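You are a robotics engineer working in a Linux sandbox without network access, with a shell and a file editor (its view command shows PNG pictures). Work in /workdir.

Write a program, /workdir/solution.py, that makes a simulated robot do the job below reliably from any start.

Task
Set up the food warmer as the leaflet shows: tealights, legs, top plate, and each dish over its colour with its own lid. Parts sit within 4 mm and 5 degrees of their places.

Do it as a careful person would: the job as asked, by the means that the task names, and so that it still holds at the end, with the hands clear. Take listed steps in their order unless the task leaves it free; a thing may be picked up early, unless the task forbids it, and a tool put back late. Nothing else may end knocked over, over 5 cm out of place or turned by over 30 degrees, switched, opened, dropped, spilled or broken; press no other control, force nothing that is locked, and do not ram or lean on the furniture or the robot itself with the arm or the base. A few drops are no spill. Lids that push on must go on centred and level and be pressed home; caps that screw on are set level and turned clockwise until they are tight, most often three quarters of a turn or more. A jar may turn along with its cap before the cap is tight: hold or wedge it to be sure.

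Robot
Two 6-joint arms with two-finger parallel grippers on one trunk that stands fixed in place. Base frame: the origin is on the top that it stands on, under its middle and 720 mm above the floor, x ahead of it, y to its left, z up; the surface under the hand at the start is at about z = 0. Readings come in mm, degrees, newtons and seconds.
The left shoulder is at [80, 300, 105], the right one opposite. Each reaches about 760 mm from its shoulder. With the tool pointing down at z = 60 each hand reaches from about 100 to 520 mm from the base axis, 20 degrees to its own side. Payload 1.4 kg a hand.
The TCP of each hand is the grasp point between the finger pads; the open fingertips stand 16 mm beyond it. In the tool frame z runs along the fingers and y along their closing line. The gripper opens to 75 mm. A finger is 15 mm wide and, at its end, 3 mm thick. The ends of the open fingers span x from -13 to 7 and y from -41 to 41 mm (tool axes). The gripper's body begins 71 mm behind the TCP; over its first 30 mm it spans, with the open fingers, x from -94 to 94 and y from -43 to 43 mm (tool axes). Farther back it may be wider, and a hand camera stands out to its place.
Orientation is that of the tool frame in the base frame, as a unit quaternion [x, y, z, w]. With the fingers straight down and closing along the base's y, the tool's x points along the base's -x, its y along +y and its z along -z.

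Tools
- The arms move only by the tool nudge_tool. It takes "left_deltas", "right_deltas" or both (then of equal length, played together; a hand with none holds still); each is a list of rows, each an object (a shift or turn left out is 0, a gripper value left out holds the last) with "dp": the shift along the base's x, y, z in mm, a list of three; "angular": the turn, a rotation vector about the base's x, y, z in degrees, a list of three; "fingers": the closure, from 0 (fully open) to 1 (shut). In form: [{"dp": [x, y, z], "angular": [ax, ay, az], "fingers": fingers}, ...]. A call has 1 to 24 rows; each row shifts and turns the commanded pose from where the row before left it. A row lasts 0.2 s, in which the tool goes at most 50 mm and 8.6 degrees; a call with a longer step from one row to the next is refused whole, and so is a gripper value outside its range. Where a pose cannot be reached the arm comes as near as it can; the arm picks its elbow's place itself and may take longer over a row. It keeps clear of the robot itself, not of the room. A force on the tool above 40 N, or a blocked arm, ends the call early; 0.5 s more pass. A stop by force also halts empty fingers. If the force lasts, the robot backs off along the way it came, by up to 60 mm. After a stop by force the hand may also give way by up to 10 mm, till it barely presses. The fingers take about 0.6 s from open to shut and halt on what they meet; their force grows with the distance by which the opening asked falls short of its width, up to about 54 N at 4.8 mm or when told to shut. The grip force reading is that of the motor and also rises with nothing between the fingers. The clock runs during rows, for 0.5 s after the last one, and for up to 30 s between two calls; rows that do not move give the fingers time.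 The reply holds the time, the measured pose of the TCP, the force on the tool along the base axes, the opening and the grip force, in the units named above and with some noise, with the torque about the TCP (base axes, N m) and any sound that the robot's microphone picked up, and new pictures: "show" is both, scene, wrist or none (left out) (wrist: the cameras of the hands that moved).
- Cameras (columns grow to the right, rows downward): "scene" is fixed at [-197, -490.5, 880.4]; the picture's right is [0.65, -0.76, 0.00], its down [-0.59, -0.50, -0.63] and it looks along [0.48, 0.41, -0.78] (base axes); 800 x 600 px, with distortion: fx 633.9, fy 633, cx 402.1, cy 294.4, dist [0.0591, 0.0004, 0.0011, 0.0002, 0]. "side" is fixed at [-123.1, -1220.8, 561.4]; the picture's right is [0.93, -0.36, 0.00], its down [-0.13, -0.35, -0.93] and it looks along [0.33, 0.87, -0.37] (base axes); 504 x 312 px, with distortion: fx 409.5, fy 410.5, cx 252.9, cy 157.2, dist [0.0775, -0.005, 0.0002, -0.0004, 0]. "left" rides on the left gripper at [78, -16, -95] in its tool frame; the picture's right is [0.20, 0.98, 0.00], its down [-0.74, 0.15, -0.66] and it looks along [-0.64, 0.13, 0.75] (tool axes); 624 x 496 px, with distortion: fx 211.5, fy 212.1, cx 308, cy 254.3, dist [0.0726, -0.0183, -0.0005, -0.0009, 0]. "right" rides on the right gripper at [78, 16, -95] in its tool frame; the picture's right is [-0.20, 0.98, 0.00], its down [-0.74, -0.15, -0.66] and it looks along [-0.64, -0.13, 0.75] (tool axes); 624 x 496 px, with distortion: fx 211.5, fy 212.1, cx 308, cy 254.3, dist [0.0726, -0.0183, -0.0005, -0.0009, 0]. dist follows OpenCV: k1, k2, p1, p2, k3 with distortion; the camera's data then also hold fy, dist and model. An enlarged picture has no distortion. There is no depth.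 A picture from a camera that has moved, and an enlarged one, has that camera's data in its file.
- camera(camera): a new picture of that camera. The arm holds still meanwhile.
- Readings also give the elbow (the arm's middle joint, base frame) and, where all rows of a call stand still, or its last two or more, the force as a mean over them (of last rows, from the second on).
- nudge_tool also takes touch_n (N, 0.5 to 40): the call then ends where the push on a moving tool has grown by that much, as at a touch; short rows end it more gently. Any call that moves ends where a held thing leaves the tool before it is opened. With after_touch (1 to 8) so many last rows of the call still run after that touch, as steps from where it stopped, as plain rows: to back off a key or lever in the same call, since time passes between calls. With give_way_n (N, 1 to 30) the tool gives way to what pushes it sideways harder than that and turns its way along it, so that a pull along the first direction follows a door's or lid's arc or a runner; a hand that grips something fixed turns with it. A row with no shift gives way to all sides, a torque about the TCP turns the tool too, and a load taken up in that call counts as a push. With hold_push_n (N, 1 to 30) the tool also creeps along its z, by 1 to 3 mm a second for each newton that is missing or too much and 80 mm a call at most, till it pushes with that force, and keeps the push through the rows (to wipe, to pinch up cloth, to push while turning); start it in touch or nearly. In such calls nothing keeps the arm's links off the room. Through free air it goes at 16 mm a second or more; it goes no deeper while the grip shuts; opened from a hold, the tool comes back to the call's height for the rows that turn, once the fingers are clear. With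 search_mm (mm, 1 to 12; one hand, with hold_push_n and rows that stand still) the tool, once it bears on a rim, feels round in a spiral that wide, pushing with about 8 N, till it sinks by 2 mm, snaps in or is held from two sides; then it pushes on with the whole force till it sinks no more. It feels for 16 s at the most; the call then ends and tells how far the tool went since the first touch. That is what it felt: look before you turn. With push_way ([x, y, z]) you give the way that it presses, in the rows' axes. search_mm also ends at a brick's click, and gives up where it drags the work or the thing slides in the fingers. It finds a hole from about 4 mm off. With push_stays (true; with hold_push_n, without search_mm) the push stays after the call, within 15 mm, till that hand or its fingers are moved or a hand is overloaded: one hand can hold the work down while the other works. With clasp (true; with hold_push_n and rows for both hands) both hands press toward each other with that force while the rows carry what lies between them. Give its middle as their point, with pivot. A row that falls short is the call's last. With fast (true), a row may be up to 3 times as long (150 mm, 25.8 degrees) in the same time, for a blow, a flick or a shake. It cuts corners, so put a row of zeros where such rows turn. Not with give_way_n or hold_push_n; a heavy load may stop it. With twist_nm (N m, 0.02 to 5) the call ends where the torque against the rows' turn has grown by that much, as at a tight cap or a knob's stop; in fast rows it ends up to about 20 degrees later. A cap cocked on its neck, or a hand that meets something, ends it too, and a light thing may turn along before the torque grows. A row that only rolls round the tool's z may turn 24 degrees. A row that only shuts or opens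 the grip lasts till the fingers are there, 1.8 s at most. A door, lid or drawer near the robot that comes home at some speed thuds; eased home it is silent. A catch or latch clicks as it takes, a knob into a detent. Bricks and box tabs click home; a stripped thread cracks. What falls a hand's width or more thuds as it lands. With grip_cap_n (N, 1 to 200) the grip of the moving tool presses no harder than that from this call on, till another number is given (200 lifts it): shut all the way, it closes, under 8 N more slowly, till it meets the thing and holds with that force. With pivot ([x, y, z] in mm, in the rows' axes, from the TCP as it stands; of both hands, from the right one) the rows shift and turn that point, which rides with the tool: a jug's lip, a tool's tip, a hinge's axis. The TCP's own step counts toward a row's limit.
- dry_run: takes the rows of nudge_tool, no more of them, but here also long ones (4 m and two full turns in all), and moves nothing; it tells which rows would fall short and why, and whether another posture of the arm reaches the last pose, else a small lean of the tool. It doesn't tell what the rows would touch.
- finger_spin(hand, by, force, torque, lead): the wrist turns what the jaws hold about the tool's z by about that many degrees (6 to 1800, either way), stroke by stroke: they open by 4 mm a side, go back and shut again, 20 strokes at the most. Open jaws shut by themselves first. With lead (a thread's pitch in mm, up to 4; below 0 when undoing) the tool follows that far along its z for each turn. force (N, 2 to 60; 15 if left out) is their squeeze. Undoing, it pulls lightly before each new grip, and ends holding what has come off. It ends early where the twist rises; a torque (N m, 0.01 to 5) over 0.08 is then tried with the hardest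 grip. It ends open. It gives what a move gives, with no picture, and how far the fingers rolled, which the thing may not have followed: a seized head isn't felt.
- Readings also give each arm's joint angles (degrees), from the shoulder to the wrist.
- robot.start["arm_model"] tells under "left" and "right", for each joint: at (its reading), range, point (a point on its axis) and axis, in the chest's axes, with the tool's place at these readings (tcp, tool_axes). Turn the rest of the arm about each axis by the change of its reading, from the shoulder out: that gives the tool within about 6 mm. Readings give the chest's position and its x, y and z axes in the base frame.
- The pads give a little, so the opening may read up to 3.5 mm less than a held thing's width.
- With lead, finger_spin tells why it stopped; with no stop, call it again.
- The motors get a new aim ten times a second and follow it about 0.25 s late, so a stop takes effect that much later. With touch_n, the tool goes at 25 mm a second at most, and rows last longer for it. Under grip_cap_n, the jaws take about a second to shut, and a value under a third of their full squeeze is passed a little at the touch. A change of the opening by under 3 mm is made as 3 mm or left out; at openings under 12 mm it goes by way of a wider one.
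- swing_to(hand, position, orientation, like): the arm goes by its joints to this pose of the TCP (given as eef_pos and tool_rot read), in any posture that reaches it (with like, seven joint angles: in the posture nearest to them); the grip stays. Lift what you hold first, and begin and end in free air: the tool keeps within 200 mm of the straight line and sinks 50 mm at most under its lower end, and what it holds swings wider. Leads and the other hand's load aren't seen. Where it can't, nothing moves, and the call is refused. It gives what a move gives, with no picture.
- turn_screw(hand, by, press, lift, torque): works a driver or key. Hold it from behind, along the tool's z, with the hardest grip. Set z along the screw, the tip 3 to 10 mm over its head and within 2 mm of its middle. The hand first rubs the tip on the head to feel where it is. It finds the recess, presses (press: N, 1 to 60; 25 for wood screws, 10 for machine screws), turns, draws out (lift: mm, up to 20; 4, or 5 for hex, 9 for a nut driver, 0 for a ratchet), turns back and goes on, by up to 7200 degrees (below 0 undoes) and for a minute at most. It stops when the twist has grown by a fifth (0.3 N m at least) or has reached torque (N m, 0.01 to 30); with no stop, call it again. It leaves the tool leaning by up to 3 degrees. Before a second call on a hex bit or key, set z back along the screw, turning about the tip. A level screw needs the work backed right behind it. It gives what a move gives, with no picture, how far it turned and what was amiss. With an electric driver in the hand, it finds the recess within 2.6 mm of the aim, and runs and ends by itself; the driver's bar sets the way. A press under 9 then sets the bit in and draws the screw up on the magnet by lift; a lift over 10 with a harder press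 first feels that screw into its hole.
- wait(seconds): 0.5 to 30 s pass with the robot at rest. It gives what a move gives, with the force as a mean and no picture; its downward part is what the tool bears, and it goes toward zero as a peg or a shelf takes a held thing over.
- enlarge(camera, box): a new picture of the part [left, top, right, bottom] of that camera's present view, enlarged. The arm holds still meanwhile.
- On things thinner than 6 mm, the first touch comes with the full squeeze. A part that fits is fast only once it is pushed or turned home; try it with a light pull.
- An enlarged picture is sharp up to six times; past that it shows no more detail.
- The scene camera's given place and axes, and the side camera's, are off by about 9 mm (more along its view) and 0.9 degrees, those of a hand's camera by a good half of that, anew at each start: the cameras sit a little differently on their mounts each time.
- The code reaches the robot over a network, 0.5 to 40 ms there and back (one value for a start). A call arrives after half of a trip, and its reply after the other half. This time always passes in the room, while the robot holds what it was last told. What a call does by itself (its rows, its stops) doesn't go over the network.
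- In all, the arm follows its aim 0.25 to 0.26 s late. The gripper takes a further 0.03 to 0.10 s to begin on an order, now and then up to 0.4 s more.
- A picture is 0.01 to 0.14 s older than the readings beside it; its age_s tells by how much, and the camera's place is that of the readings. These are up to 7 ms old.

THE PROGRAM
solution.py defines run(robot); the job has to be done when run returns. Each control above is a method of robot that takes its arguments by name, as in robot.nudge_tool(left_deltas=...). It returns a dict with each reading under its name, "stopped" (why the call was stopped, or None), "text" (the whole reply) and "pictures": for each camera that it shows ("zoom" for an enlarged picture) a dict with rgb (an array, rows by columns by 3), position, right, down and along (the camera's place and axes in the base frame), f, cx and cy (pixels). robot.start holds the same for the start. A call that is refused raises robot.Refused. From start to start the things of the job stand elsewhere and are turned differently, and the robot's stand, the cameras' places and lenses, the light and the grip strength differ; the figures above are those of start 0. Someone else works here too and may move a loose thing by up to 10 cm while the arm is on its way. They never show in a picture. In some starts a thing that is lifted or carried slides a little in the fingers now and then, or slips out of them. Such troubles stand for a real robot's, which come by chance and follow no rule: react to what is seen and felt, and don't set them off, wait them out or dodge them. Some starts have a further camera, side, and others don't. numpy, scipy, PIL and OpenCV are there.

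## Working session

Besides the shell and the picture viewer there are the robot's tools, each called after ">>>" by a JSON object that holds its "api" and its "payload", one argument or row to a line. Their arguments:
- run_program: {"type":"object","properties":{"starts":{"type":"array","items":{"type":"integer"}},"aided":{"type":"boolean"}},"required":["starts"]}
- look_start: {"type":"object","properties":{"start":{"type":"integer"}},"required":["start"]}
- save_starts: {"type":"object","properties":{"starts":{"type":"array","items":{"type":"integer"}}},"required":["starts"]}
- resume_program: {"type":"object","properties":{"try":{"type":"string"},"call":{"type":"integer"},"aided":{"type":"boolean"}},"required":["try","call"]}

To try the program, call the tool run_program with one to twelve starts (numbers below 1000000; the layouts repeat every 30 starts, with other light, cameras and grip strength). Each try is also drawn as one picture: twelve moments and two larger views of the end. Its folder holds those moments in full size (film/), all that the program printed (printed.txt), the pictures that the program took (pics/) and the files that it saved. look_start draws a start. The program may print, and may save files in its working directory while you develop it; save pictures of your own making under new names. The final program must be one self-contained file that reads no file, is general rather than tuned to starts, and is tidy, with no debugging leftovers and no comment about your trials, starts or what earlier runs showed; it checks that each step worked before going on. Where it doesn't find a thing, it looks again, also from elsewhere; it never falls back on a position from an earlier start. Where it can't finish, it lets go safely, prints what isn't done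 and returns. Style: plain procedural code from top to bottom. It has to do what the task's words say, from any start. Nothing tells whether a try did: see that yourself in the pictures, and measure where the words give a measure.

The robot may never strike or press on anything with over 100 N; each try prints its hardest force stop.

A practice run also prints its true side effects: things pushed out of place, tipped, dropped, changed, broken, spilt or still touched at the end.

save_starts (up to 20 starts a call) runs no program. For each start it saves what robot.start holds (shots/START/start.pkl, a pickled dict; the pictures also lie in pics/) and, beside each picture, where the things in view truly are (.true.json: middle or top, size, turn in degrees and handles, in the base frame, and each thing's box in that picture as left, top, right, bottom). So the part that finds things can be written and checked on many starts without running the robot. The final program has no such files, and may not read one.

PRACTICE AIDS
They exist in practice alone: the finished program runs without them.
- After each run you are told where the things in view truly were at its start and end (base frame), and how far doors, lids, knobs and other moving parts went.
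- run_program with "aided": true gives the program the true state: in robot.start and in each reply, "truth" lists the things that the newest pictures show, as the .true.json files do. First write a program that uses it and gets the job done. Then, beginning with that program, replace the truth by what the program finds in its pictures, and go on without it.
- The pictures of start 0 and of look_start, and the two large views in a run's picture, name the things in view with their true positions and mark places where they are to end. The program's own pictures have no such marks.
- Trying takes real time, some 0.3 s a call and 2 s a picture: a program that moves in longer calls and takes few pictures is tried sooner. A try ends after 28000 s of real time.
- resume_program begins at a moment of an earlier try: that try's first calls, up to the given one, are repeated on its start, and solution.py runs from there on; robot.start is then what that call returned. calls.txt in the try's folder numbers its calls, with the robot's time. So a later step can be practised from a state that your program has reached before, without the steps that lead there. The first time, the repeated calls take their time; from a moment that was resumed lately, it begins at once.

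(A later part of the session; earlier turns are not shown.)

```bash
cd /workdir && cat src/1_models.py src/2_vision.py
```

```text
"""Sets up the food warmer: tealights, legs, top plate, dishes, lids.

The outlines of the known parts are fitted to the hand cameras' pictures. That tells where the parts are and
where the hands truly are, and the difference from the motors' readings is learnt on the way. Lengths are in mm,
angles in degrees, and a pose is a 4 x 4 matrix in the base frame.
"""
from itertools import product

import cv2
import numpy as np
from numpy.linalg import inv, norm
from scipy.linalg import block_diag
from scipy.spatial import Delaunay
from scipy.spatial.transform import Rotation

SIDES = ("left", "right")
COLOURS = ("red", "yellow", "green")


# ---------------------------------------------------------------------------------------------------- poses

def pose(position=(0, 0, 0), rotation=np.eye(3)):
    T = np.zeros(np.broadcast_shapes(np.shape(position)[:-1], np.shape(rotation)[:-2]) + (4, 4))
    T[..., :3, :3], T[..., :3, 3], T[..., 3, 3] = rotation, position, 1
    return T


def turn(degrees):
    degrees = np.asarray(degrees, float)
    return Rotation.from_rotvec(degrees.reshape(-1, 3), degrees=True).as_matrix().reshape(degrees.shape + (3,))


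def upright(x, y, z, yaw=0.0):
    return pose((x, y, z), turn((0, 0, yaw)))


def yaw_of(T):
    return np.degrees(np.arctan2(T[1, 0], T[0, 0]))


def levelled(T):
    return upright(*T[:3, 3], yaw_of(T))


def tilt_of(T):
    return np.degrees(np.arccos(np.clip(T[2, 2], -1, 1)))


def apply(T, points):
    if T.ndim > 2:
        return np.asarray(points, float) @ T[..., :3, :3].swapaxes(-1, -2) + T[..., None, :3, 3]
    return np.asarray(points, float) @ T[:3, :3].T + T[:3, 3]


def shifted(T, step):
    """T moved by step[:3] and turned about its own origin by step[3:], both in base axes."""
    step = np.asarray(step, float)
    return pose(T[..., :3, 3] + step[..., :3], turn(step[..., 3:]) @ T[..., :3, :3])


def raised(T, height):
    return pose(np.multiply.outer(height, (0, 0, 1))) @ T


def spun(angles):
    return pose(rotation=turn(np.multiply.outer(angles, (0, 0, 1))))


def gap(goal, T):
    """The step that takes T to goal."""
    rotation = Rotation.from_matrix(goal[:3, :3] @ T[:3, :3].T)
    return np.r_[goal[:3, 3] - T[:3, 3], rotation.as_rotvec(degrees=True)]


# ---------------------------------------------------------------------------------------------------- meshes

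# For each paint its usual colour, and how far its brightness and its two colour balances stray from that.
PAINTS = {
    "table": ((160, 146, 136), (0.25, 0.08, 0.10)), "wood": ((155, 119, 77), (0.22, 0.07, 0.11)),
    "black": ((47, 41, 37), (0.28, 0.12, 0.16)), "steel": ((127, 111, 92), (0.20, 0.07, 0.09)),
    "walnut": ((78, 46, 25), (0.22, 0.14, 0.22)), "brass": ((125, 84, 22), (0.25, 0.14, 0.35)),
    "wax": ((190, 170, 143), (0.17, 0.07, 0.11)), "glaze": ((132, 119, 102), (0.30, 0.10, 0.16)),
    "red": ((145, 47, 36), (0.28, 0.42, 0.20)), "yellow": ((180, 130, 30), (0.25, 0.12, 0.45)),
    "green": ((56, 95, 45), (0.28, 0.28, 0.25)), "finger": ((52, 47, 44), (0.28, 0.12, 0.16)),
    "foil": ((110, 88, 62), (1, 1, 1)), "unknown": ((128, 128, 128), (1, 1, 1)),
}
PAINT_ID = {name: i for i, name in enumerate(PAINTS)}
UNSURE = [PAINT_ID["foil"], PAINT_ID["unknown"]]
GLOSSY = [PAINT_ID["black"], PAINT_ID["walnut"], PAINT_ID["steel"]]


def circle(radius, z, centre=(0, 0), n=36):
    angles = np.arange(n) * 2 * np.pi / n
    radius *= 1 + (np.pi / n) ** 2 / 3
    return np.c_[centre[0] + radius * np.cos(angles), centre[1] + radius * np.sin(angles), np.full(n, z)]


def rectangle(x0, x1, y0, y1, z):
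    return np.array([(x0, y0, z), (x1, y0, z), (x1, y1, z), (x0, y1, z)], float)


def loft(rings, paints):
    """A skin over anticlockwise rings of points, listed from the bottom up, as points, faces and their paints."""
    n = len(rings[0])
    faces, face_paints = [], []
    for level in range(len(rings) - 1):
        for i in range(n):
            a, b = level * n + i, level * n + (i + 1) % n
            faces += [(a, b, b + n), (a, b + n, a + n)]
            face_paints += [PAINT_ID[paints if isinstance(paints, str) else paints[level]]] * 2
    return np.vstack(rings), np.array(faces), np.array(face_paints)


def lathe(profile, paints, centre=(0, 0), n=36):
    return loft([circle(radius, z, centre, n) for radius, z in profile], paints)


def solid(rings, paint):
    bottom, top = (np.tile(rings[i].mean(axis=0), (len(rings[i]), 1)) for i in (0, -1))
    return loft([bottom] + rings + [top], paint)


def box(x0, x1, y0, y1, z0, z1, paint):
    return solid([rectangle(x0, x1, y0, y1, z) for z in (z0, z1)], paint)


def sheet(border, holes, paint):
    """A flat piece with round holes."""
    points = np.vstack([border] + holes)
    faces = Delaunay(points[:, :2]).simplices
    ring_of = np.concatenate([np.full(len(ring), i) for i, ring in enumerate([border] + holes)])[faces]
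    faces = faces[(ring_of.min(axis=1) == 0) | (ring_of.min(axis=1) != ring_of.max(axis=1))]
    return points, faces, np.full(len(faces), PAINT_ID[paint])


def mesh(*pieces):
    """Joins pieces into one shape that knows its edges and the faces beside each."""
    offsets = np.cumsum([0] + [len(piece[0]) for piece in pieces])
    points, merged = np.unique(np.vstack([piece[0] for piece in pieces]).round(4) + 0.0, axis=0, return_inverse=True)
    faces = merged.ravel()[np.vstack([piece[1] + offset for piece, offset in zip(pieces, offsets)])]
    normals = np.cross(points[faces[:, 1]] - points[faces[:, 0]], points[faces[:, 2]] - points[faces[:, 0]])
    real = norm(normals, axis=1) > 1e-6
    beside = {}
    for i, face in enumerate(faces[real]):
        for k in range(3):
            beside.setdefault(tuple(sorted((face[k], face[k - 1]))), []).append(i)
    middle = (points.min(axis=0) + points.max(axis=0)) / 2
    return {"points": points, "faces": faces[real], "normals": normals[real],
            "paints": np.concatenate([piece[2] for piece in pieces])[real],
            "edges": np.array(list(beside)), "beside": np.array([(pair[0], pair[-1]) for pair in beside.values()]),
            "middle": middle, "radius": norm(points - middle, axis=1).max()}


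# ---------------------------------------------------------------------------------------------------- the kit
# A part's own frame has its origin under its middle. Board, base and plate are long along y, a leg along x.

BOARD_TOP = 8.0
BOARD_HALF = (165, 460)
BASE_TOP = 14.0
BAYS = (98, 0, -98)
SLOTS = (158, -158)
MARK_X = -50
LEG_HEIGHT = 75.0
PLATE_THICKNESS = 4.0
PLATE_RAILS = 12.0
HANDLES = (172, -172)
HANDLE_HEIGHT = 35.0
DISH_UNDER_RIM = 34.0
DISH_HEIGHT = 38.0
LID_SKIRT = 8.0
LEAFLET_LEAN = 24.0


def shape_of(kind, colour=None):
    """The mesh of a part. For the base, colour lists the marks of its bays."""
    if kind == "board":
        return mesh(box(-164.7, 164.7, -459.6, 459.6, -BOARD_TOP, 0, "wood"))
    if kind == "base":
        marks = [sheet(rectangle(MARK_X - 5, MARK_X + 5, y - 25, y + 25, BASE_TOP + 0.3), [], paint)
                 for y, paint in zip(BAYS, colour or ())]
        slots = [box(-50, 50, y - 11.5, y + 11.5, BASE_TOP, 26, "black") for y in SLOTS]
        return mesh(box(-59.5, 59.5, -179.6, 179.6, 0, BASE_TOP, "black"), *marks, *slots)
    if kind == "plate":
        top = PLATE_THICKNESS + 0.2
        holes = [circle(39, top, (0, y)) for y in BAYS]
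        holes += [circle(4.4, top, (x, y), 8) for x in (-36, 36) for y in SLOTS]
        handles = [box(x0, x1, y - 4.5, y + 4.5, z0, z1, "unknown") for y in HANDLES
                   for x0, x1, z0, z1 in ((-33, 33, 30, 40), (-33, -24, 4, 29), (24, 33, 4, 29))]
        return mesh(sheet(rectangle(-56, 56, -180, 180, top), holes, "steel"), *handles)
    if kind == "dish":
        profile = [(0, 0), (32.5, 0), (37.5, 34), (45.9, 34), (45.9, 38), (34.8, 38.3), (30, 3), (0, 3)]
        return mesh(lathe(profile, ["foil", "foil", colour, colour, colour, "glaze", "glaze"]))
    if kind == "lid":
        profile = [(0, 0), (32, 0), (33, 8), (41.8, 8), (41.8, 10.4), (24, 16), (5, 19), (5, 30), (10.5, 32.5),
                   (10.5, 39.5), (7, 42), (0, 42)]
        return mesh(lathe(profile, [colour] * 6 + ["foil"] + ["black"] * 4, n=32))
    if kind == "tealight":
        return mesh(lathe([(0, 0), (19, 0), (18.5, 16.5), (0, 16.5)], ["foil", "foil", "wax"], n=24))
    pins = [lathe([(3.3, LEG_HEIGHT), (3.3, 87.5), (1.5, 89.6), (0, 89.6)], "brass", (x, 0), 8) for x in (-36, 36)]
    return mesh(box(-45, 45, -7, 7, 0, LEG_HEIGHT + 0.2, "walnut"), *pins)


# The room that a part takes, as upright blocks: x, y, half length, half width, rounding, bottom, top.
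# The first block of the board, the base and the plate is a floor that the fingertips may come down to.
BLOCKS = {
    "board": [(0, 0, 2000, 2000, 0, -60, PLATE_RAILS)],
    "base": [(0, 0, 60, 180, 0, 0, BASE_TOP)] + [(0, y, 50, 12, 0, 0, 26) for y in SLOTS],
    "plate": [(0, 0, 56, 180, 0, 0, PLATE_THICKNESS)] + [(0, y, 33, 5, 0, 0, 40) for y in HANDLES],
    "dish": [(0, 0, 0, 0, 46, 0, DISH_HEIGHT)],
    "lid": [(0, 0, 0, 0, 42, 0, 17), (0, 0, 0, 0, 11, 0, 42)],
    "tealight": [(0, 0, 0, 0, 19, 0, 20)],
    "leg": [(0, 0, 45, 7, 0, 0, LEG_HEIGHT)] + [(x, 0, 0, 0, 5, 0, 90) for x in (-36, 36)],
}
FLOORS = ("board", "base", "plate")
ROUND = ("dish", "lid", "tealight")

# Where a part's own paint should (weight > 0) and shouldn't show: weight, height, a rectangle (x, y, half length,
# half width) and the band of distances from that rectangle's border.
TEMPLATES = {
    "board": [(1, 0, (0, 0, *BOARD_HALF), (-30, 0)), (-2.5, 0, (0, 0, *BOARD_HALF), (8, 90))],
    "base": [(1, 14, (0, 0, 60, 180), (-60, -3)), (-1, 14, (0, 0, 60, 180), (6, 22))],
    "plate": [(1, 4, (0, 0, 56, 180), (-15, -2)), (-0.55, 4, (0, 0, 56, 180), (3, 15))]
             + [(-0.15, 4, (0, y, 0, 0), (0, 35)) for y in BAYS],
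    "dish": [(1, 38, (0, 0, 0, 0), (36, 45)), (-0.7, 38, (0, 0, 0, 0), (0, 31)), (-0.3, 38, (0, 0, 0, 0), (50, 58))],
    "lid": [(1, 12, (0, 0, 0, 0), (20, 40)), (-1, 12, (0, 0, 0, 0), (46, 54))],
    "tealight": [(1, 16, (0, 0, 0, 0), (0, 16)), (-1, 16, (0, 0, 0, 0), (22, 28))],
    "leg": [(1 / 3, z, (0, 0, 42, 4), (-5, 1)) for z in (20, 45, 72)] + [(-0.4, 95, (0, 0, 25, 4), (-5, 1))]
           + [(-0.3, 72, (x, 0, 0, 0), (0, 5)) for x in (-55, 55)],
}
OWN_PAINT = {"board": "wood", "base": "black", "plate": "steel", "tealight": "wax", "leg": "walnut"}

# A finger's cross sections in the tool frame: z, from x, to x, and from y, to y beyond its pad.
FINGER = [(-58, -45, 5.5, 3.6, 27.3), (-45, -42, 5.7, 2.8, 21.8), (-25, -40, 6, 1.6, 12.9),
          (-6, -24, 5, 0.1, 6.8), (10, -11.8, 6, 0, 3.7), (16, -5.2, 5.7, 0, 2.5)]
FINGERTIP = 16.0
FULL_OPENING = 75.0


def gripper_shape(opening):
    fingers = [solid([rectangle(x0, x1, *sorted((way * (opening / 2 + y0), way * (opening / 2 + y1))), z)
                      for z, x0, x1, y0, y1 in FINGER], "finger") for way in (1, -1)]
    return mesh(*fingers, box(-100, 12, -68, 68, -150, -54, "unknown"))


def distance_to_rectangle(x, y, half_x, half_y):
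    x, y = np.abs(x) - half_x, np.abs(y) - half_y
    return np.hypot(np.maximum(x, 0), np.maximum(y, 0)) + np.minimum(np.maximum(x, y), 0)


# ---------------------------------------------------------------------------------------------------- pictures

def tones(rgb):
    """Brightness and two colour balances, on a scale on which exposure and colour cast only add a constant."""
    logs = np.log(np.asarray(rgb, np.float32) + 12)
    return logs @ np.array([[0.2, 1.2, 0.0], [0.2, -1.2, 1.2], [0.2, 0.0, -1.2]], np.float32)


TONES = tones([colour for colour, _ in PAINTS.values()])
SPREADS = np.array([spread for _, spread in PAINTS.values()])
SHADOW = 0.3


def camera_of(picture):
    axes = np.array([picture["right"], picture["down"], picture["along"]]).T
    return pose(picture["position"], Rotation.from_matrix(axes).as_matrix())


def lens_of(picture):
    K = np.array([[picture["f"], 0, picture["cx"]], [0, picture.get("fy", picture["f"]), picture["cy"]], [0, 0, 1]])
    return K, np.array(picture.get("dist", np.zeros(5)), float)


def project(lens, points):
    """Pixels of points in the camera's frame; those far outside the view become -1000."""
    K, (k1, k2, p1, p2, _) = lens
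    z = np.maximum(points[..., 2], 1e-3)
    x, y = points[..., 0] / z, points[..., 1] / z
    rr = x * x + y * y
    radial = 1 + k1 * rr + k2 * rr * rr
    u = K[0, 0] * (x * radial + 2 * p1 * x * y + p2 * (rr + 2 * x * x)) + K[0, 2]
    v = K[1, 1] * (y * radial + p1 * (rr + 2 * y * y) + 2 * p2 * x * y) + K[1, 2]
    return np.where((rr < 3.2)[..., None], np.stack([u, v], axis=-1), -1000.0)


def rays_of(lens, pixels):
    flat = cv2.undistortPoints(np.asarray(pixels, float).reshape(-1, 1, 2), *lens).reshape(-1, 2)
    return np.c_[flat, np.ones(len(flat))]


def sample(image, pixels):
    pixels = pixels.astype(np.float32)
    return cv2.remap(image, pixels[..., 0], pixels[..., 1], cv2.INTER_LINEAR)


def likeness(view, paint, shadow=0):
    """How much each pixel looks like the paint of that number, from 0 to 1. It may be darker by the shadow."""
    off = view["tones"] - view["cast"] - TONES[paint]
    off[..., 0] -= np.clip(off[..., 0], -shadow, 0)
    return (1 / (1 + (np.sum((off / SPREADS[paint]) ** 2, axis=-1) / 3) ** 3)).astype(np.float32)


def colour_cast(views):
    """What a camera adds to all tones, judged by the board's wood, the commonest colour of its sort."""
    off = np.vstack([view["tones"][:240:4, ::4].reshape(-1, 3) for view in views]) - TONES[PAINT_ID["wood"]]
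    middle = np.zeros(3)
    for width in (2.0, 1.5, 1.0, 1.0, 1.0):
        middle = np.median(off[norm((off - middle) / (0.3, 0.1, 0.14), axis=1) < width], axis=0)
    return middle


def trace(scene, rays):
    """For each ray the depth, the index in the scene and the paint of the first face that it meets."""
    depth = np.full(len(rays), 1e5)
    owner = np.full(len(rays), -1)
    paint = np.full(len(rays), PAINT_ID["table"])
    unit = rays / norm(rays, axis=1, keepdims=True)
    for index, (shape, T) in enumerate(scene):
        near = np.flatnonzero(norm(np.cross(unit, apply(T, shape["middle"])), axis=1) < shape["radius"])
        corners = apply(T, shape["points"])[shape["faces"]]
        front = np.flatnonzero(np.linalg.det(corners) < -1e-3)
        if len(near) and len(front):
            weights = rays[near].astype(np.float32) @ inv(corners[front]).astype(np.float32).transpose(2, 1, 0)
            closeness = np.where(weights.min(axis=0) >= -1e-9, weights.sum(axis=0), 0)
            reach = 1 / np.maximum(closeness.max(axis=1), 1e-6)
            first = reach < depth[near]
            depth[near[first]], owner[near[first]] = reach[first], index
            paint[near[first]] = shape["paints"][front[closeness.argmax(axis=1)[first]]]
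    return depth, owner, paint


def outline(shape, T, focal, spacing=6):
    """Points along the silhouette and the paint borders of a shape at T, their directions and their weights."""
< truncated lines 333-396 >
...- along[..., None] * (expected / size)[:, None], axis=2)
        contrast = np.maximum(contrast, (along - 0.4 * across) / np.maximum(size, 0.2))
    off_tone = tone[:, :-8] - TONES[edges["inner"]][:, None]
    off_tone[..., 0] -= np.clip(off_tone[..., 0], -SHADOW, 0)
    off_tone = norm(off_tone / SPREADS[edges["inner"]][:, None], axis=2)
    score = contrast / (1 + (off_tone / 3) ** 4)
    peak = (score[:, 1:-1] >= score[:, :-2]) & (score[:, 1:-1] >= score[:, 2:])
    peak &= np.abs(steps[5:-5]) <= reach[:, None] + 0.5
    nearness = np.exp(-0.5 * (steps[5:-5] / (reach[:, None] + 1)) ** 2)
    best = np.argmax(np.where(peak, np.minimum(score[:, 1:-1], 0.8) * nearness, -1), axis=1)
    rows = np.arange(len(best))
    window = colours[rows[:, None], best[:, None] + np.arange(11)]
    jump = window[:, -2:].mean(axis=1) - window[:, :2].mean(axis=1)
    slope = np.einsum("nsc,nc->ns", np.diff(window, axis=1), jump)
    slope = np.maximum(slope - 0.25 * slope.max(axis=1, keepdims=True), 0) + 1e-9
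    offset = steps[best + 5] + slope @ (np.arange(10) - 4.5) * 0.5 / slope.sum(axis=1)
    return offset, np.clip((score[rows, best + 1] - 0.15) / 0.3, 0, 1) * peak[rows, best]


def edge_rates(view, edges, camera, pivots):
    """Pixels that each edge moves along its normal for each mm and degree of a step about its pivot."""
    moves = [project(view["lens"], edges["points"] + 0.01 * axis) - edges["pixels"] for axis in np.eye(3)]
    rates = np.sum(np.array(moves) * edges["normals"], axis=2).T / 0.01 @ camera[:3, :3].T
    return np.c_[rates, np.radians(np.cross(apply(camera, edges["points"]) - pivots, rates))]


def fit(views, doubt, things, reaches):
    """Fits the hands' poses in the views and the things' poses to the pictures.

    doubt is the covariance of the views' poses, and each thing has its own. Returns the poses of the views and
    then the things, their covariance, and for each thing how much of its outline should show and which share of
    that does.
    """
    first = [view.get("expected", view["tool"]) for view in views] + [thing["T"] for thing in things]
    poses = [view["tool"] for view in views] + first[len(views):]
    prior = block_diag(doubt, *[thing["doubt"] for thing in things])
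    prior_weight = information = inv(prior)
    shown, support = np.zeros(len(things)), np.zeros(len(things))
    for widest in reaches:
        found = []
        for v, view in enumerate(views):
            camera = poses[v] @ view["mount"]
            scene = [(thing["shape"], inv(camera) @ T) for thing, T in zip(things, poses[len(views):])]
            edges = expected_edges(view, scene + view["in_front"], len(things))
            if edges is not None:
                rates = np.zeros((len(edges["index"]), len(poses), 6))
                column = len(views) + edges["index"]
                rates[:, v] = -edge_rates(view, edges, camera, poses[v][:3, 3])
                rates[np.arange(len(column)), column] = edge_rates(view, edges, camera, np.array(poses)[column, :3, 3])
                rates = rates.reshape(len(column), -1)
                reach = np.minimum(widest, 2 + 2.5 * np.sqrt(np.sum(rates @ prior * rates, axis=1)))
                found.append((rates, *match_edges(view, edges, reach), reach, edges["weight"], edges["index"]))
        if not found:
            break
        rates, offset, clarity, reach, weight, index = (np.concatenate(column) for column in zip(*found))
        pull = prior_weight @ np.concatenate([gap(a, b) for a, b in zip(first, poses)])
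        step = np.zeros(len(prior))
        for shrink in 0.9 * 0.75 ** np.arange(6):
            scale = np.maximum(reach * shrink, 0.9)
            trust = weight * clarity / (1 + ((offset - rates @ step) / scale) ** 2) ** 2 / np.minimum(scale, 2) ** 2
            information = prior_weight + rates.T @ (rates * trust[:, None])
            step = np.linalg.solve(information, pull + rates.T @ (trust * offset))
        poses = [shifted(T, part) for T, part in zip(poses, step.reshape(-1, 6))]
        matched = (clarity > 0.3) & (np.abs(offset - rates @ step) < 1.3)
        shown = np.bincount(index, weight, len(things))
        support = np.bincount(index, weight * matched, len(things)) / np.maximum(shown, 1e-6)
    return poses, inv(information), shown, support


# ---------------------------------------------------------------------------------------------------- finding things

CELL = 3.0
GROUND = np.stack(np.meshgrid(np.arange(0, 720, CELL), np.arange(-690, 690, CELL), indexing="ij"), axis=-1)

# How far a pose may be off: x, y, z in mm, then the turns about x, y, z in degrees.
FIXED = (0.01,) * 6
SETTLED = (0.3, 0.3, 0.05, 0.02, 0.02, 0.1)
NEAR = (1.5, 1.5, 0.05, 0.02, 0.02, 1)
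ROUGH = (8, 8, 0.05, 0.02, 0.02, 5)
ANYWHERE = (40, 40, 0.05, 0.02, 0.02, 10)
RELEASED = (1, 1, 0.7, 1.5, 1.5, 1.5)
ASKEW = (3, 3, 2.5, 3, 3, 3)
TUMBLED = (8, 8, 8, 10, 10, 10)
# The same for a thing between the fingers, about the grasp point and in the tool's axes.
GRIPPED = (1, 1, 0.7, 1.5, 1.5, 1.5)
SLID = (3, 1, 3, 2.5, 5, 3)
SWUNG = (7, 1.5, 7, 5, 15, 6)
# And for the plate that hangs by one handle, about that handle and in the plate's axes.
HANGING = (5, 2, 3, 7, 4, 4)


def doubt_for(kind, slack):
    """A round thing's turn doesn't show, and a long thing is seldom far off in angle."""
    scale = (1, 1, 1, 1, 1, 0.001) if kind in ROUND else (1, 1, 1, 0.4, 1, 0.4) if kind in FLOORS else 1
    return np.diag(np.maximum(np.multiply(slack, scale), 0.01) ** 2)


def doubt_in_hand(tool, T, slack):
    """The doubt about the pose T of a thing that may have shifted and swung between the fingers."""
    rates = block_diag(tool[:3, :3], tool[:3, :3])
    rates[:3, 3:] = np.radians(np.cross(tool[:3, :3].T, T[:3, 3] - tool[:3, 3])).T
    return rates * np.square(slack) @ rates.T


def new_thing(name, kind, colour=None):
    return {"name": name, "kind": kind, "colour": colour, "shape": shape_of(kind, colour), "T": None,
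            "seen": False, "placed": False, "failed_grips": [], "alarms": 0}


def foot_of(thing, T):
    """The height of the thing's lowest point if it is at T."""
    return apply(T, thing["shape"]["points"])[:, 2].min()


def own_paint(thing):
    return PAINT_ID[OWN_PAINT.get(thing["kind"], thing["colour"])]


def ground_map(views, likenesses, z):
    """The likeness that the views give to each cell of the level plane at z. The nearest ones count most."""
    total, weights = np.full(GROUND.shape[:2], 0.007), np.full(GROUND.shape[:2], 0.05)
    for view, like in zip(views, likenesses):
        points = apply(inv(view["tool"] @ view["mount"]), np.dstack([GROUND, np.full(GROUND.shape[:2], z)]))
        pixels = project(view["lens"], points)
        weight = sample(view["free"], pixels) * (300 / np.maximum(norm(points, axis=-1), 150)) ** 4
        total += weight * sample(like, pixels)
        weights += weight
    return (total / weights).astype(np.float32)


def guesses(views, thing, floor):
    """Poses at which the pictures' colours speak for such a thing standing on a floor that high, best first."""
    kind, template = thing["kind"], TEMPLATES[thing["kind"]]
    likenesses = [likeness(view, own_paint(thing)) for view in views]
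    maps = {z: ground_map(views, likenesses, floor + z) for z in {entry[1] for entry in template}}
    yaws = [0] if kind in ROUND else range(-30, 31, 2) if kind == "board" else range(-90, 90, 5)
    half = int((thing["shape"]["radius"] + max(entry[3][1] for entry in template)) / CELL) + 2
    x, y = np.mgrid[-half:half + 1, -half:half + 1] * CELL
    scores = np.zeros((len(yaws),) + GROUND.shape[:2], np.float32)
    for score, yaw in zip(scores, np.radians(yaws)):
        u, v = x * np.cos(yaw) + y * np.sin(yaw), y * np.cos(yaw) - x * np.sin(yaw)
        for weight, z, (mid_x, mid_y, half_x, half_y), (near, far) in template:
            distance = distance_to_rectangle(u - mid_x, v - mid_y, half_x, half_y)
            band = ((distance >= near) & (distance <= far)).astype(np.float32)
            score += weight / band.sum() * cv2.filter2D(maps[z], -1, band, borderType=cv2.BORDER_CONSTANT)
    best = scores.max(axis=0)
    peaks = np.argwhere((best == cv2.dilate(best, np.ones((9, 9)))) & (best > min(0.2, best.max() / 2)))
    peaks = sorted(map(tuple, peaks), key=lambda peak: -best[peak])
    return [upright(*GROUND[peak], floor, yaws[scores[(slice(None),) + peak].argmax()]) for peak in peaks]


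def behind(view, things):
    """The view, with these things hiding whatever lies behind them."""
    to_camera = inv(view["tool"] @ view["mount"])
    return dict(view, in_front=view["in_front"] + [(thing["shape"], to_camera @ thing["T"]) for thing in things])


def refit(views, thing, others, T, doubt):
    """Fits one thing alone, from T on, with the cameras and the other things held still: its support and pose."""
    steady = [dict(behind(view, others), expected=view["tool"]) for view in views]
    reaches = (24, 16) * int(doubt[2, 2] > 20) + (12, 8, 5, 3, 2)
    poses, _, shown, support = fit(steady, np.eye(6 * len(views)) * 0.002, [dict(thing, T=T, doubt=doubt)], reaches)
    return support[0] if shown[0] > 5 else 0, poses[-1]


def near_board(things, places):
    """Which places lie on the board or on the table around it, short of the leaflet."""
    near = np.ones(np.shape(places)[:-1], bool)
    for T in [thing["T"] for thing in things if thing["kind"] == "board"]:
        u, v = np.moveaxis((places - T[:2, 3]) @ T[:2, :2], -1, 0)
        near &= (distance_to_rectangle(u, v, *BOARD_HALF) < 120) & (u < BOARD_HALF[0] + 25)
    return near


def find(views, thing, others, floor):
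    """Looks all over the views for the thing standing on a floor that high: its support and pose."""
    tries = [(0, None)]
    for T in guesses(views, thing, floor):
        taken = any(other["kind"] == thing["kind"] and other["colour"] == thing["colour"] and
                    norm(other["T"][:2, 3] - T[:2, 3]) < 28 for other in others)
        if near_board(others, T[:2, 3]) and not taken and len(tries) < 4 and tries[-1][0] < 0.7:
            tries.append(refit(views, thing, others, T, doubt_for(thing["kind"], ROUGH)))
    return max(tries, key=lambda entry: entry[0])


def unexplained(view, paint, others):
    """For each pixel how much more it is like that paint than like what should show there, and the depth of that."""
    height, width = view["free"].shape
    grid = np.dstack(np.meshgrid(np.arange(1.5, width + 2, 4), np.arange(1.5, height + 2, 4)))
    camera, rays = view["tool"] @ view["mount"], rays_of(view["lens"], grid)
    depth, _, paints = trace(behind(view, others)["in_front"], rays)
    ways = rays @ camera[:3, :3].T
    near = near_board(others, camera[:2, 3] + ways[:, :2] * camera[2, 3] / np.maximum(-ways[:, 2:], 1e-3))
    depth, paints, near = (layer.reshape(grid.shape[:2]).repeat(4, axis=0).repeat(4, axis=1)[:height, :width]
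                           for layer in (depth, paints, near))
    evidence = likeness(view, paint) - np.maximum(likeness(view, paints, 1.6 * SHADOW), 0.3)
    evidence = cv2.GaussianBlur(evidence.clip(-0.2, near), (0, 0), 1.2) * view["free"]
    return np.dstack([evidence, cv2.dilate(depth, np.ones((9, 9)))]).astype(np.float32)


def coverage(views, evidence, skin, poses):
    """For each pose, how well the points of a part's skin that would show fall on pixels that speak for it."""
    total = 0
    for view, layers in zip(views, evidence):
        local = inv(view["tool"] @ view["mount"]) @ poses
        points = apply(local, skin[0])
        distance = norm(points, axis=-1)
        facing = np.sum(points * (points - apply(local, skin[0] + skin[1])), axis=-1) / distance / (distance + 200)
        speaks, depth = np.moveaxis(sample(layers, project(view["lens"], points)), -1, 0)
        total = total + np.sum(speaks * np.maximum(facing, 0) * (points[..., 2] < depth + 3), axis=1)
    return total


def wild_guesses(views, thing, others):
    """Poses at which the pictures' colours speak for such a thing lying in any way, found by hill climbing."""
    shape, paint = thing["shape"], own_paint(thing)
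    chance = np.random.default_rng(0)
    area = np.cumsum(norm(shape["normals"], axis=1) * (shape["paints"] == paint))
    faces = np.searchsorted(area, (np.arange(80) + 0.5) / 80 * area[-1])
    points = np.einsum("nk,nkc->nc", chance.dirichlet((1, 1, 1), 80), shape["points"][shape["faces"][faces]])
    middle = points.mean(axis=0)
    skin = points - middle, shape["normals"][faces] / norm(shape["normals"][faces], axis=1, keepdims=True)
    evidence = [unexplained(view, paint, others) for view in views]
    heights = np.arange(15, 140, 15)
    maps = np.array([cv2.GaussianBlur(ground_map(views, [layers[..., 0].clip(0) for layers in evidence], z), (0, 0),
                                      shape["radius"] / 3 / CELL) for z in heights])
    best = maps.max(axis=0) * near_board(others, GROUND)
    peaks = np.argwhere((best == cv2.dilate(best, np.ones((13, 13)))) & (best >= best.max() / 3))
    peaks = peaks[np.argsort(-best[tuple(peaks.T)])[:6]].repeat(80, axis=0)
    levels = heights[maps[:, peaks[:, 0], peaks[:, 1]].argmax(axis=0)]
    poses = pose(np.c_[GROUND[tuple(peaks.T)], levels], Rotation.random(len(peaks), chance).as_matrix())
    for count, stride in zip(np.geomspace(240, 12, 24).astype(int), np.geomspace(1, 0.07, 24)):
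        steps = chance.normal(size=(480 // len(poses) + 2, len(poses), 6)) * stride * (12, 12, 12, 25, 25, 25)
        steps[0] = 0
        trials = shifted(poses, steps)
        scores = coverage(views, evidence, skin, trials.reshape(-1, 4, 4)).reshape(steps.shape[:2])
        kept = np.argsort(-scores.max(axis=0))[:count]
        poses = trials[scores.argmax(axis=0)[kept], kept]
    distinct = []
    for T in poses:
        if all(norm(T[:3, 3] - other[:3, 3]) > 15 or abs(T[:3, 2] @ other[:3, 2]) < 0.9 for other in distinct):
            distinct.append(T)
    either_way_up = [T @ pose(rotation=turn((flip, 0, 0))) @ pose(-middle) for T in distinct[:3] for flip in (0, 180)]
    return [T for T in either_way_up if tilt_of(T) < 130]


def read_marks(views, base):
    """Turns the base's frame so that its marks lie at -x, and notes their colours bay by bay."""
    height = base["T"][2, 3] + BASE_TOP
    maps = {colour: ground_map(views, [likeness(view, PAINT_ID[colour]) for view in views], height)
            for colour in COLOURS}
    for T in (base["T"], base["T"] @ upright(0, 0, 0, 180)):
        marks = []
        for y in BAYS:
            points = apply(T, [(MARK_X + dx, y + dy, 0) for dx in (-2, 0, 2) for dy in range(-18, 19, 4)])
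            cells = (points[None, :, :2] - GROUND[0, 0])[..., ::-1] / CELL
            marks += [colour for colour in COLOURS if sample(maps[colour], cells).mean() > 0.3]
        if sorted(marks) == sorted(COLOURS):
            base.update(T=T, colour=marks, shape=shape_of("base", marks))
            return True
    return False
```

```bash
cd /workdir && sed -n 78,150p src/2_vision.py
```

```text
            paint[near[first]] = shape["paints"][front[closeness.argmax(axis=1)[first]]]
    return depth, owner, paint


def outline(shape, T, focal, spacing=6):
    """Points along the silhouette and the paint borders of a shape at T, their directions and their weights."""
    sight, size = inv(T)[:3, 3] - shape["points"][shape["faces"]].mean(axis=1), norm(shape["normals"], axis=1)
    slant = np.sum(shape["normals"] * sight, axis=1) / size / norm(sight, axis=1)
    facing = slant > 0
    wall = np.abs(shape["normals"][:, 2]) < 0.1 * size
    mirroring = np.isin(shape["paints"], GLOSSY) & (size > 600) & (slant < np.where(wall, 0.5, 0.22))
    sure = facing & ~np.isin(shape["paints"], UNSURE) & ~mirroring
    a, b = shape["beside"].T
    border = (a == b) | (facing[a] != facing[b]) | (shape["paints"][a] != shape["paints"][b])
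    ends = shape["points"][shape["edges"][border & (sure[a] | sure[b])]]
    start, along = ends[:, 0], ends[:, 1] - ends[:, 0]
    length = norm(along, axis=1)
    shares = length * focal / np.maximum(norm(apply(T, start + along / 2), axis=1), 60) / spacing
    counts = np.minimum(np.ceil(shares), 120).astype(int)
    edge = np.repeat(np.arange(len(ends)), counts)
    fraction = (np.arange(len(edge)) - np.repeat(np.cumsum(counts) - counts, counts) + 0.5) / counts[edge]
    return (start[edge] + along[edge] * fraction[:, None], along[edge] / length[edge, None],
            np.minimum(shares / counts, 1)[edge])


def expected_edges(view, scene, count):
    """The edges of the scene's first so many shapes that should show, with the paints on their two sides."""
    height, width = view["rgb"].shape[:2]
    table = []
    for index, (shape, T) in enumerate(scene[:count]):
        local, direction, weight = outline(shape, T, view["lens"][0][0, 0])
        table.append(np.c_[np.full(len(local), index), weight, apply(T, local), apply(T, local + 0.2 * direction)])
    table = np.vstack(table)
    pixels = project(view["lens"], table[:, 2:5])
    tangents = project(view["lens"], table[:, 5:8]) - pixels
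    inside = np.all((pixels > 6) & (pixels < (width - 7, height - 7)), axis=1) & (norm(tangents, axis=1) > 1e-6)
    if not inside.any():
        return None
    table, pixels, tangents = table[inside], pixels[inside], tangents[inside]
    index, depth = table[:, 0].astype(int), table[:, 4]
    normals = tangents[:, ::-1] * (1, -1) / norm(tangents, axis=1, keepdims=True)
    probes = pixels + np.array([-3.0, -0.6, 0.6, 3.0])[:, None, None] * normals
    reach, owner, paint = (a.reshape(4, -1) for a in trace(scene, rays_of(view["lens"], probes)))
    own = (owner[1:3] == index) & (np.abs(reach[1:3] - depth) < 4 + 0.03 * depth)
    clean = own.any(axis=0) & (reach[1:3].min(axis=0) > 0.97 * depth - 4)
    clean &= (paint[0] == paint[1]) & (paint[2] == paint[3]) & ~(paint == PAINT_ID["unknown"]).any(axis=0)
    clean &= norm(TONES[paint[1]] - TONES[paint[2]], axis=1) > 0.15
    flip = ~own[0] | np.isin(paint[1], UNSURE)
    edges = {"index": index, "weight": table[:, 1], "points": table[:, 2:5], "pixels": pixels,
             "normals": np.where(flip[:, None], -normals, normals),
             "inner": np.where(flip, paint[2], paint[1]), "outer": np.where(flip, paint[1], paint[2])}
    return {key: value[clean] for key, value in edges.items()} if clean.any() else None


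def match_edges(view, edges, reach):
    """How far along its normal (pixels, up to its reach) the picture shows each expected edge, and how clearly."""
    widest = np.ceil(reach.max()) + 3
    steps = np.arange(-widest, widest + 0.1, 0.5)
    normals = edges["normals"][:, None]
    line = edges["pixels"][:, None] + steps[:, None] * normals
    colours = sum(sample(view["rgb"], line + side * normals[..., ::-1] * (1, -1)) for side in (-1.2, 0, 1.2)) / 3
    tone = tones(colours) - view["cast"]
    change = tone[:, 8:] - tone[:, :-8]
    contrast = norm(change, axis=2) / 0.5 * (edges["inner"] == PAINT_ID["finger"])[:, None]
    for shade in (0, SHADOW):
        expected = TONES[edges["outer"]] - TONES[edges["inner"]]
        expected[edges["inner"] == PAINT_ID["wax"], 0] += shade
        size = norm(expected, axis=1, keepdims=True)
        along = np.einsum("nsc,nc->ns", change, expected / size)
        across = norm(change - along[..., None] * (expected / size)[:, None], axis=2)
        contrast = np.maximum(contrast, (along - 0.4 * across) / np.maximum(size, 0.2))
    off_tone = tone[:, :-8] - TONES[edges["inner"]][:, None]
    off_tone[..., 0] -= np.clip(off_tone[..., 0], -SHADOW, 0)
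```

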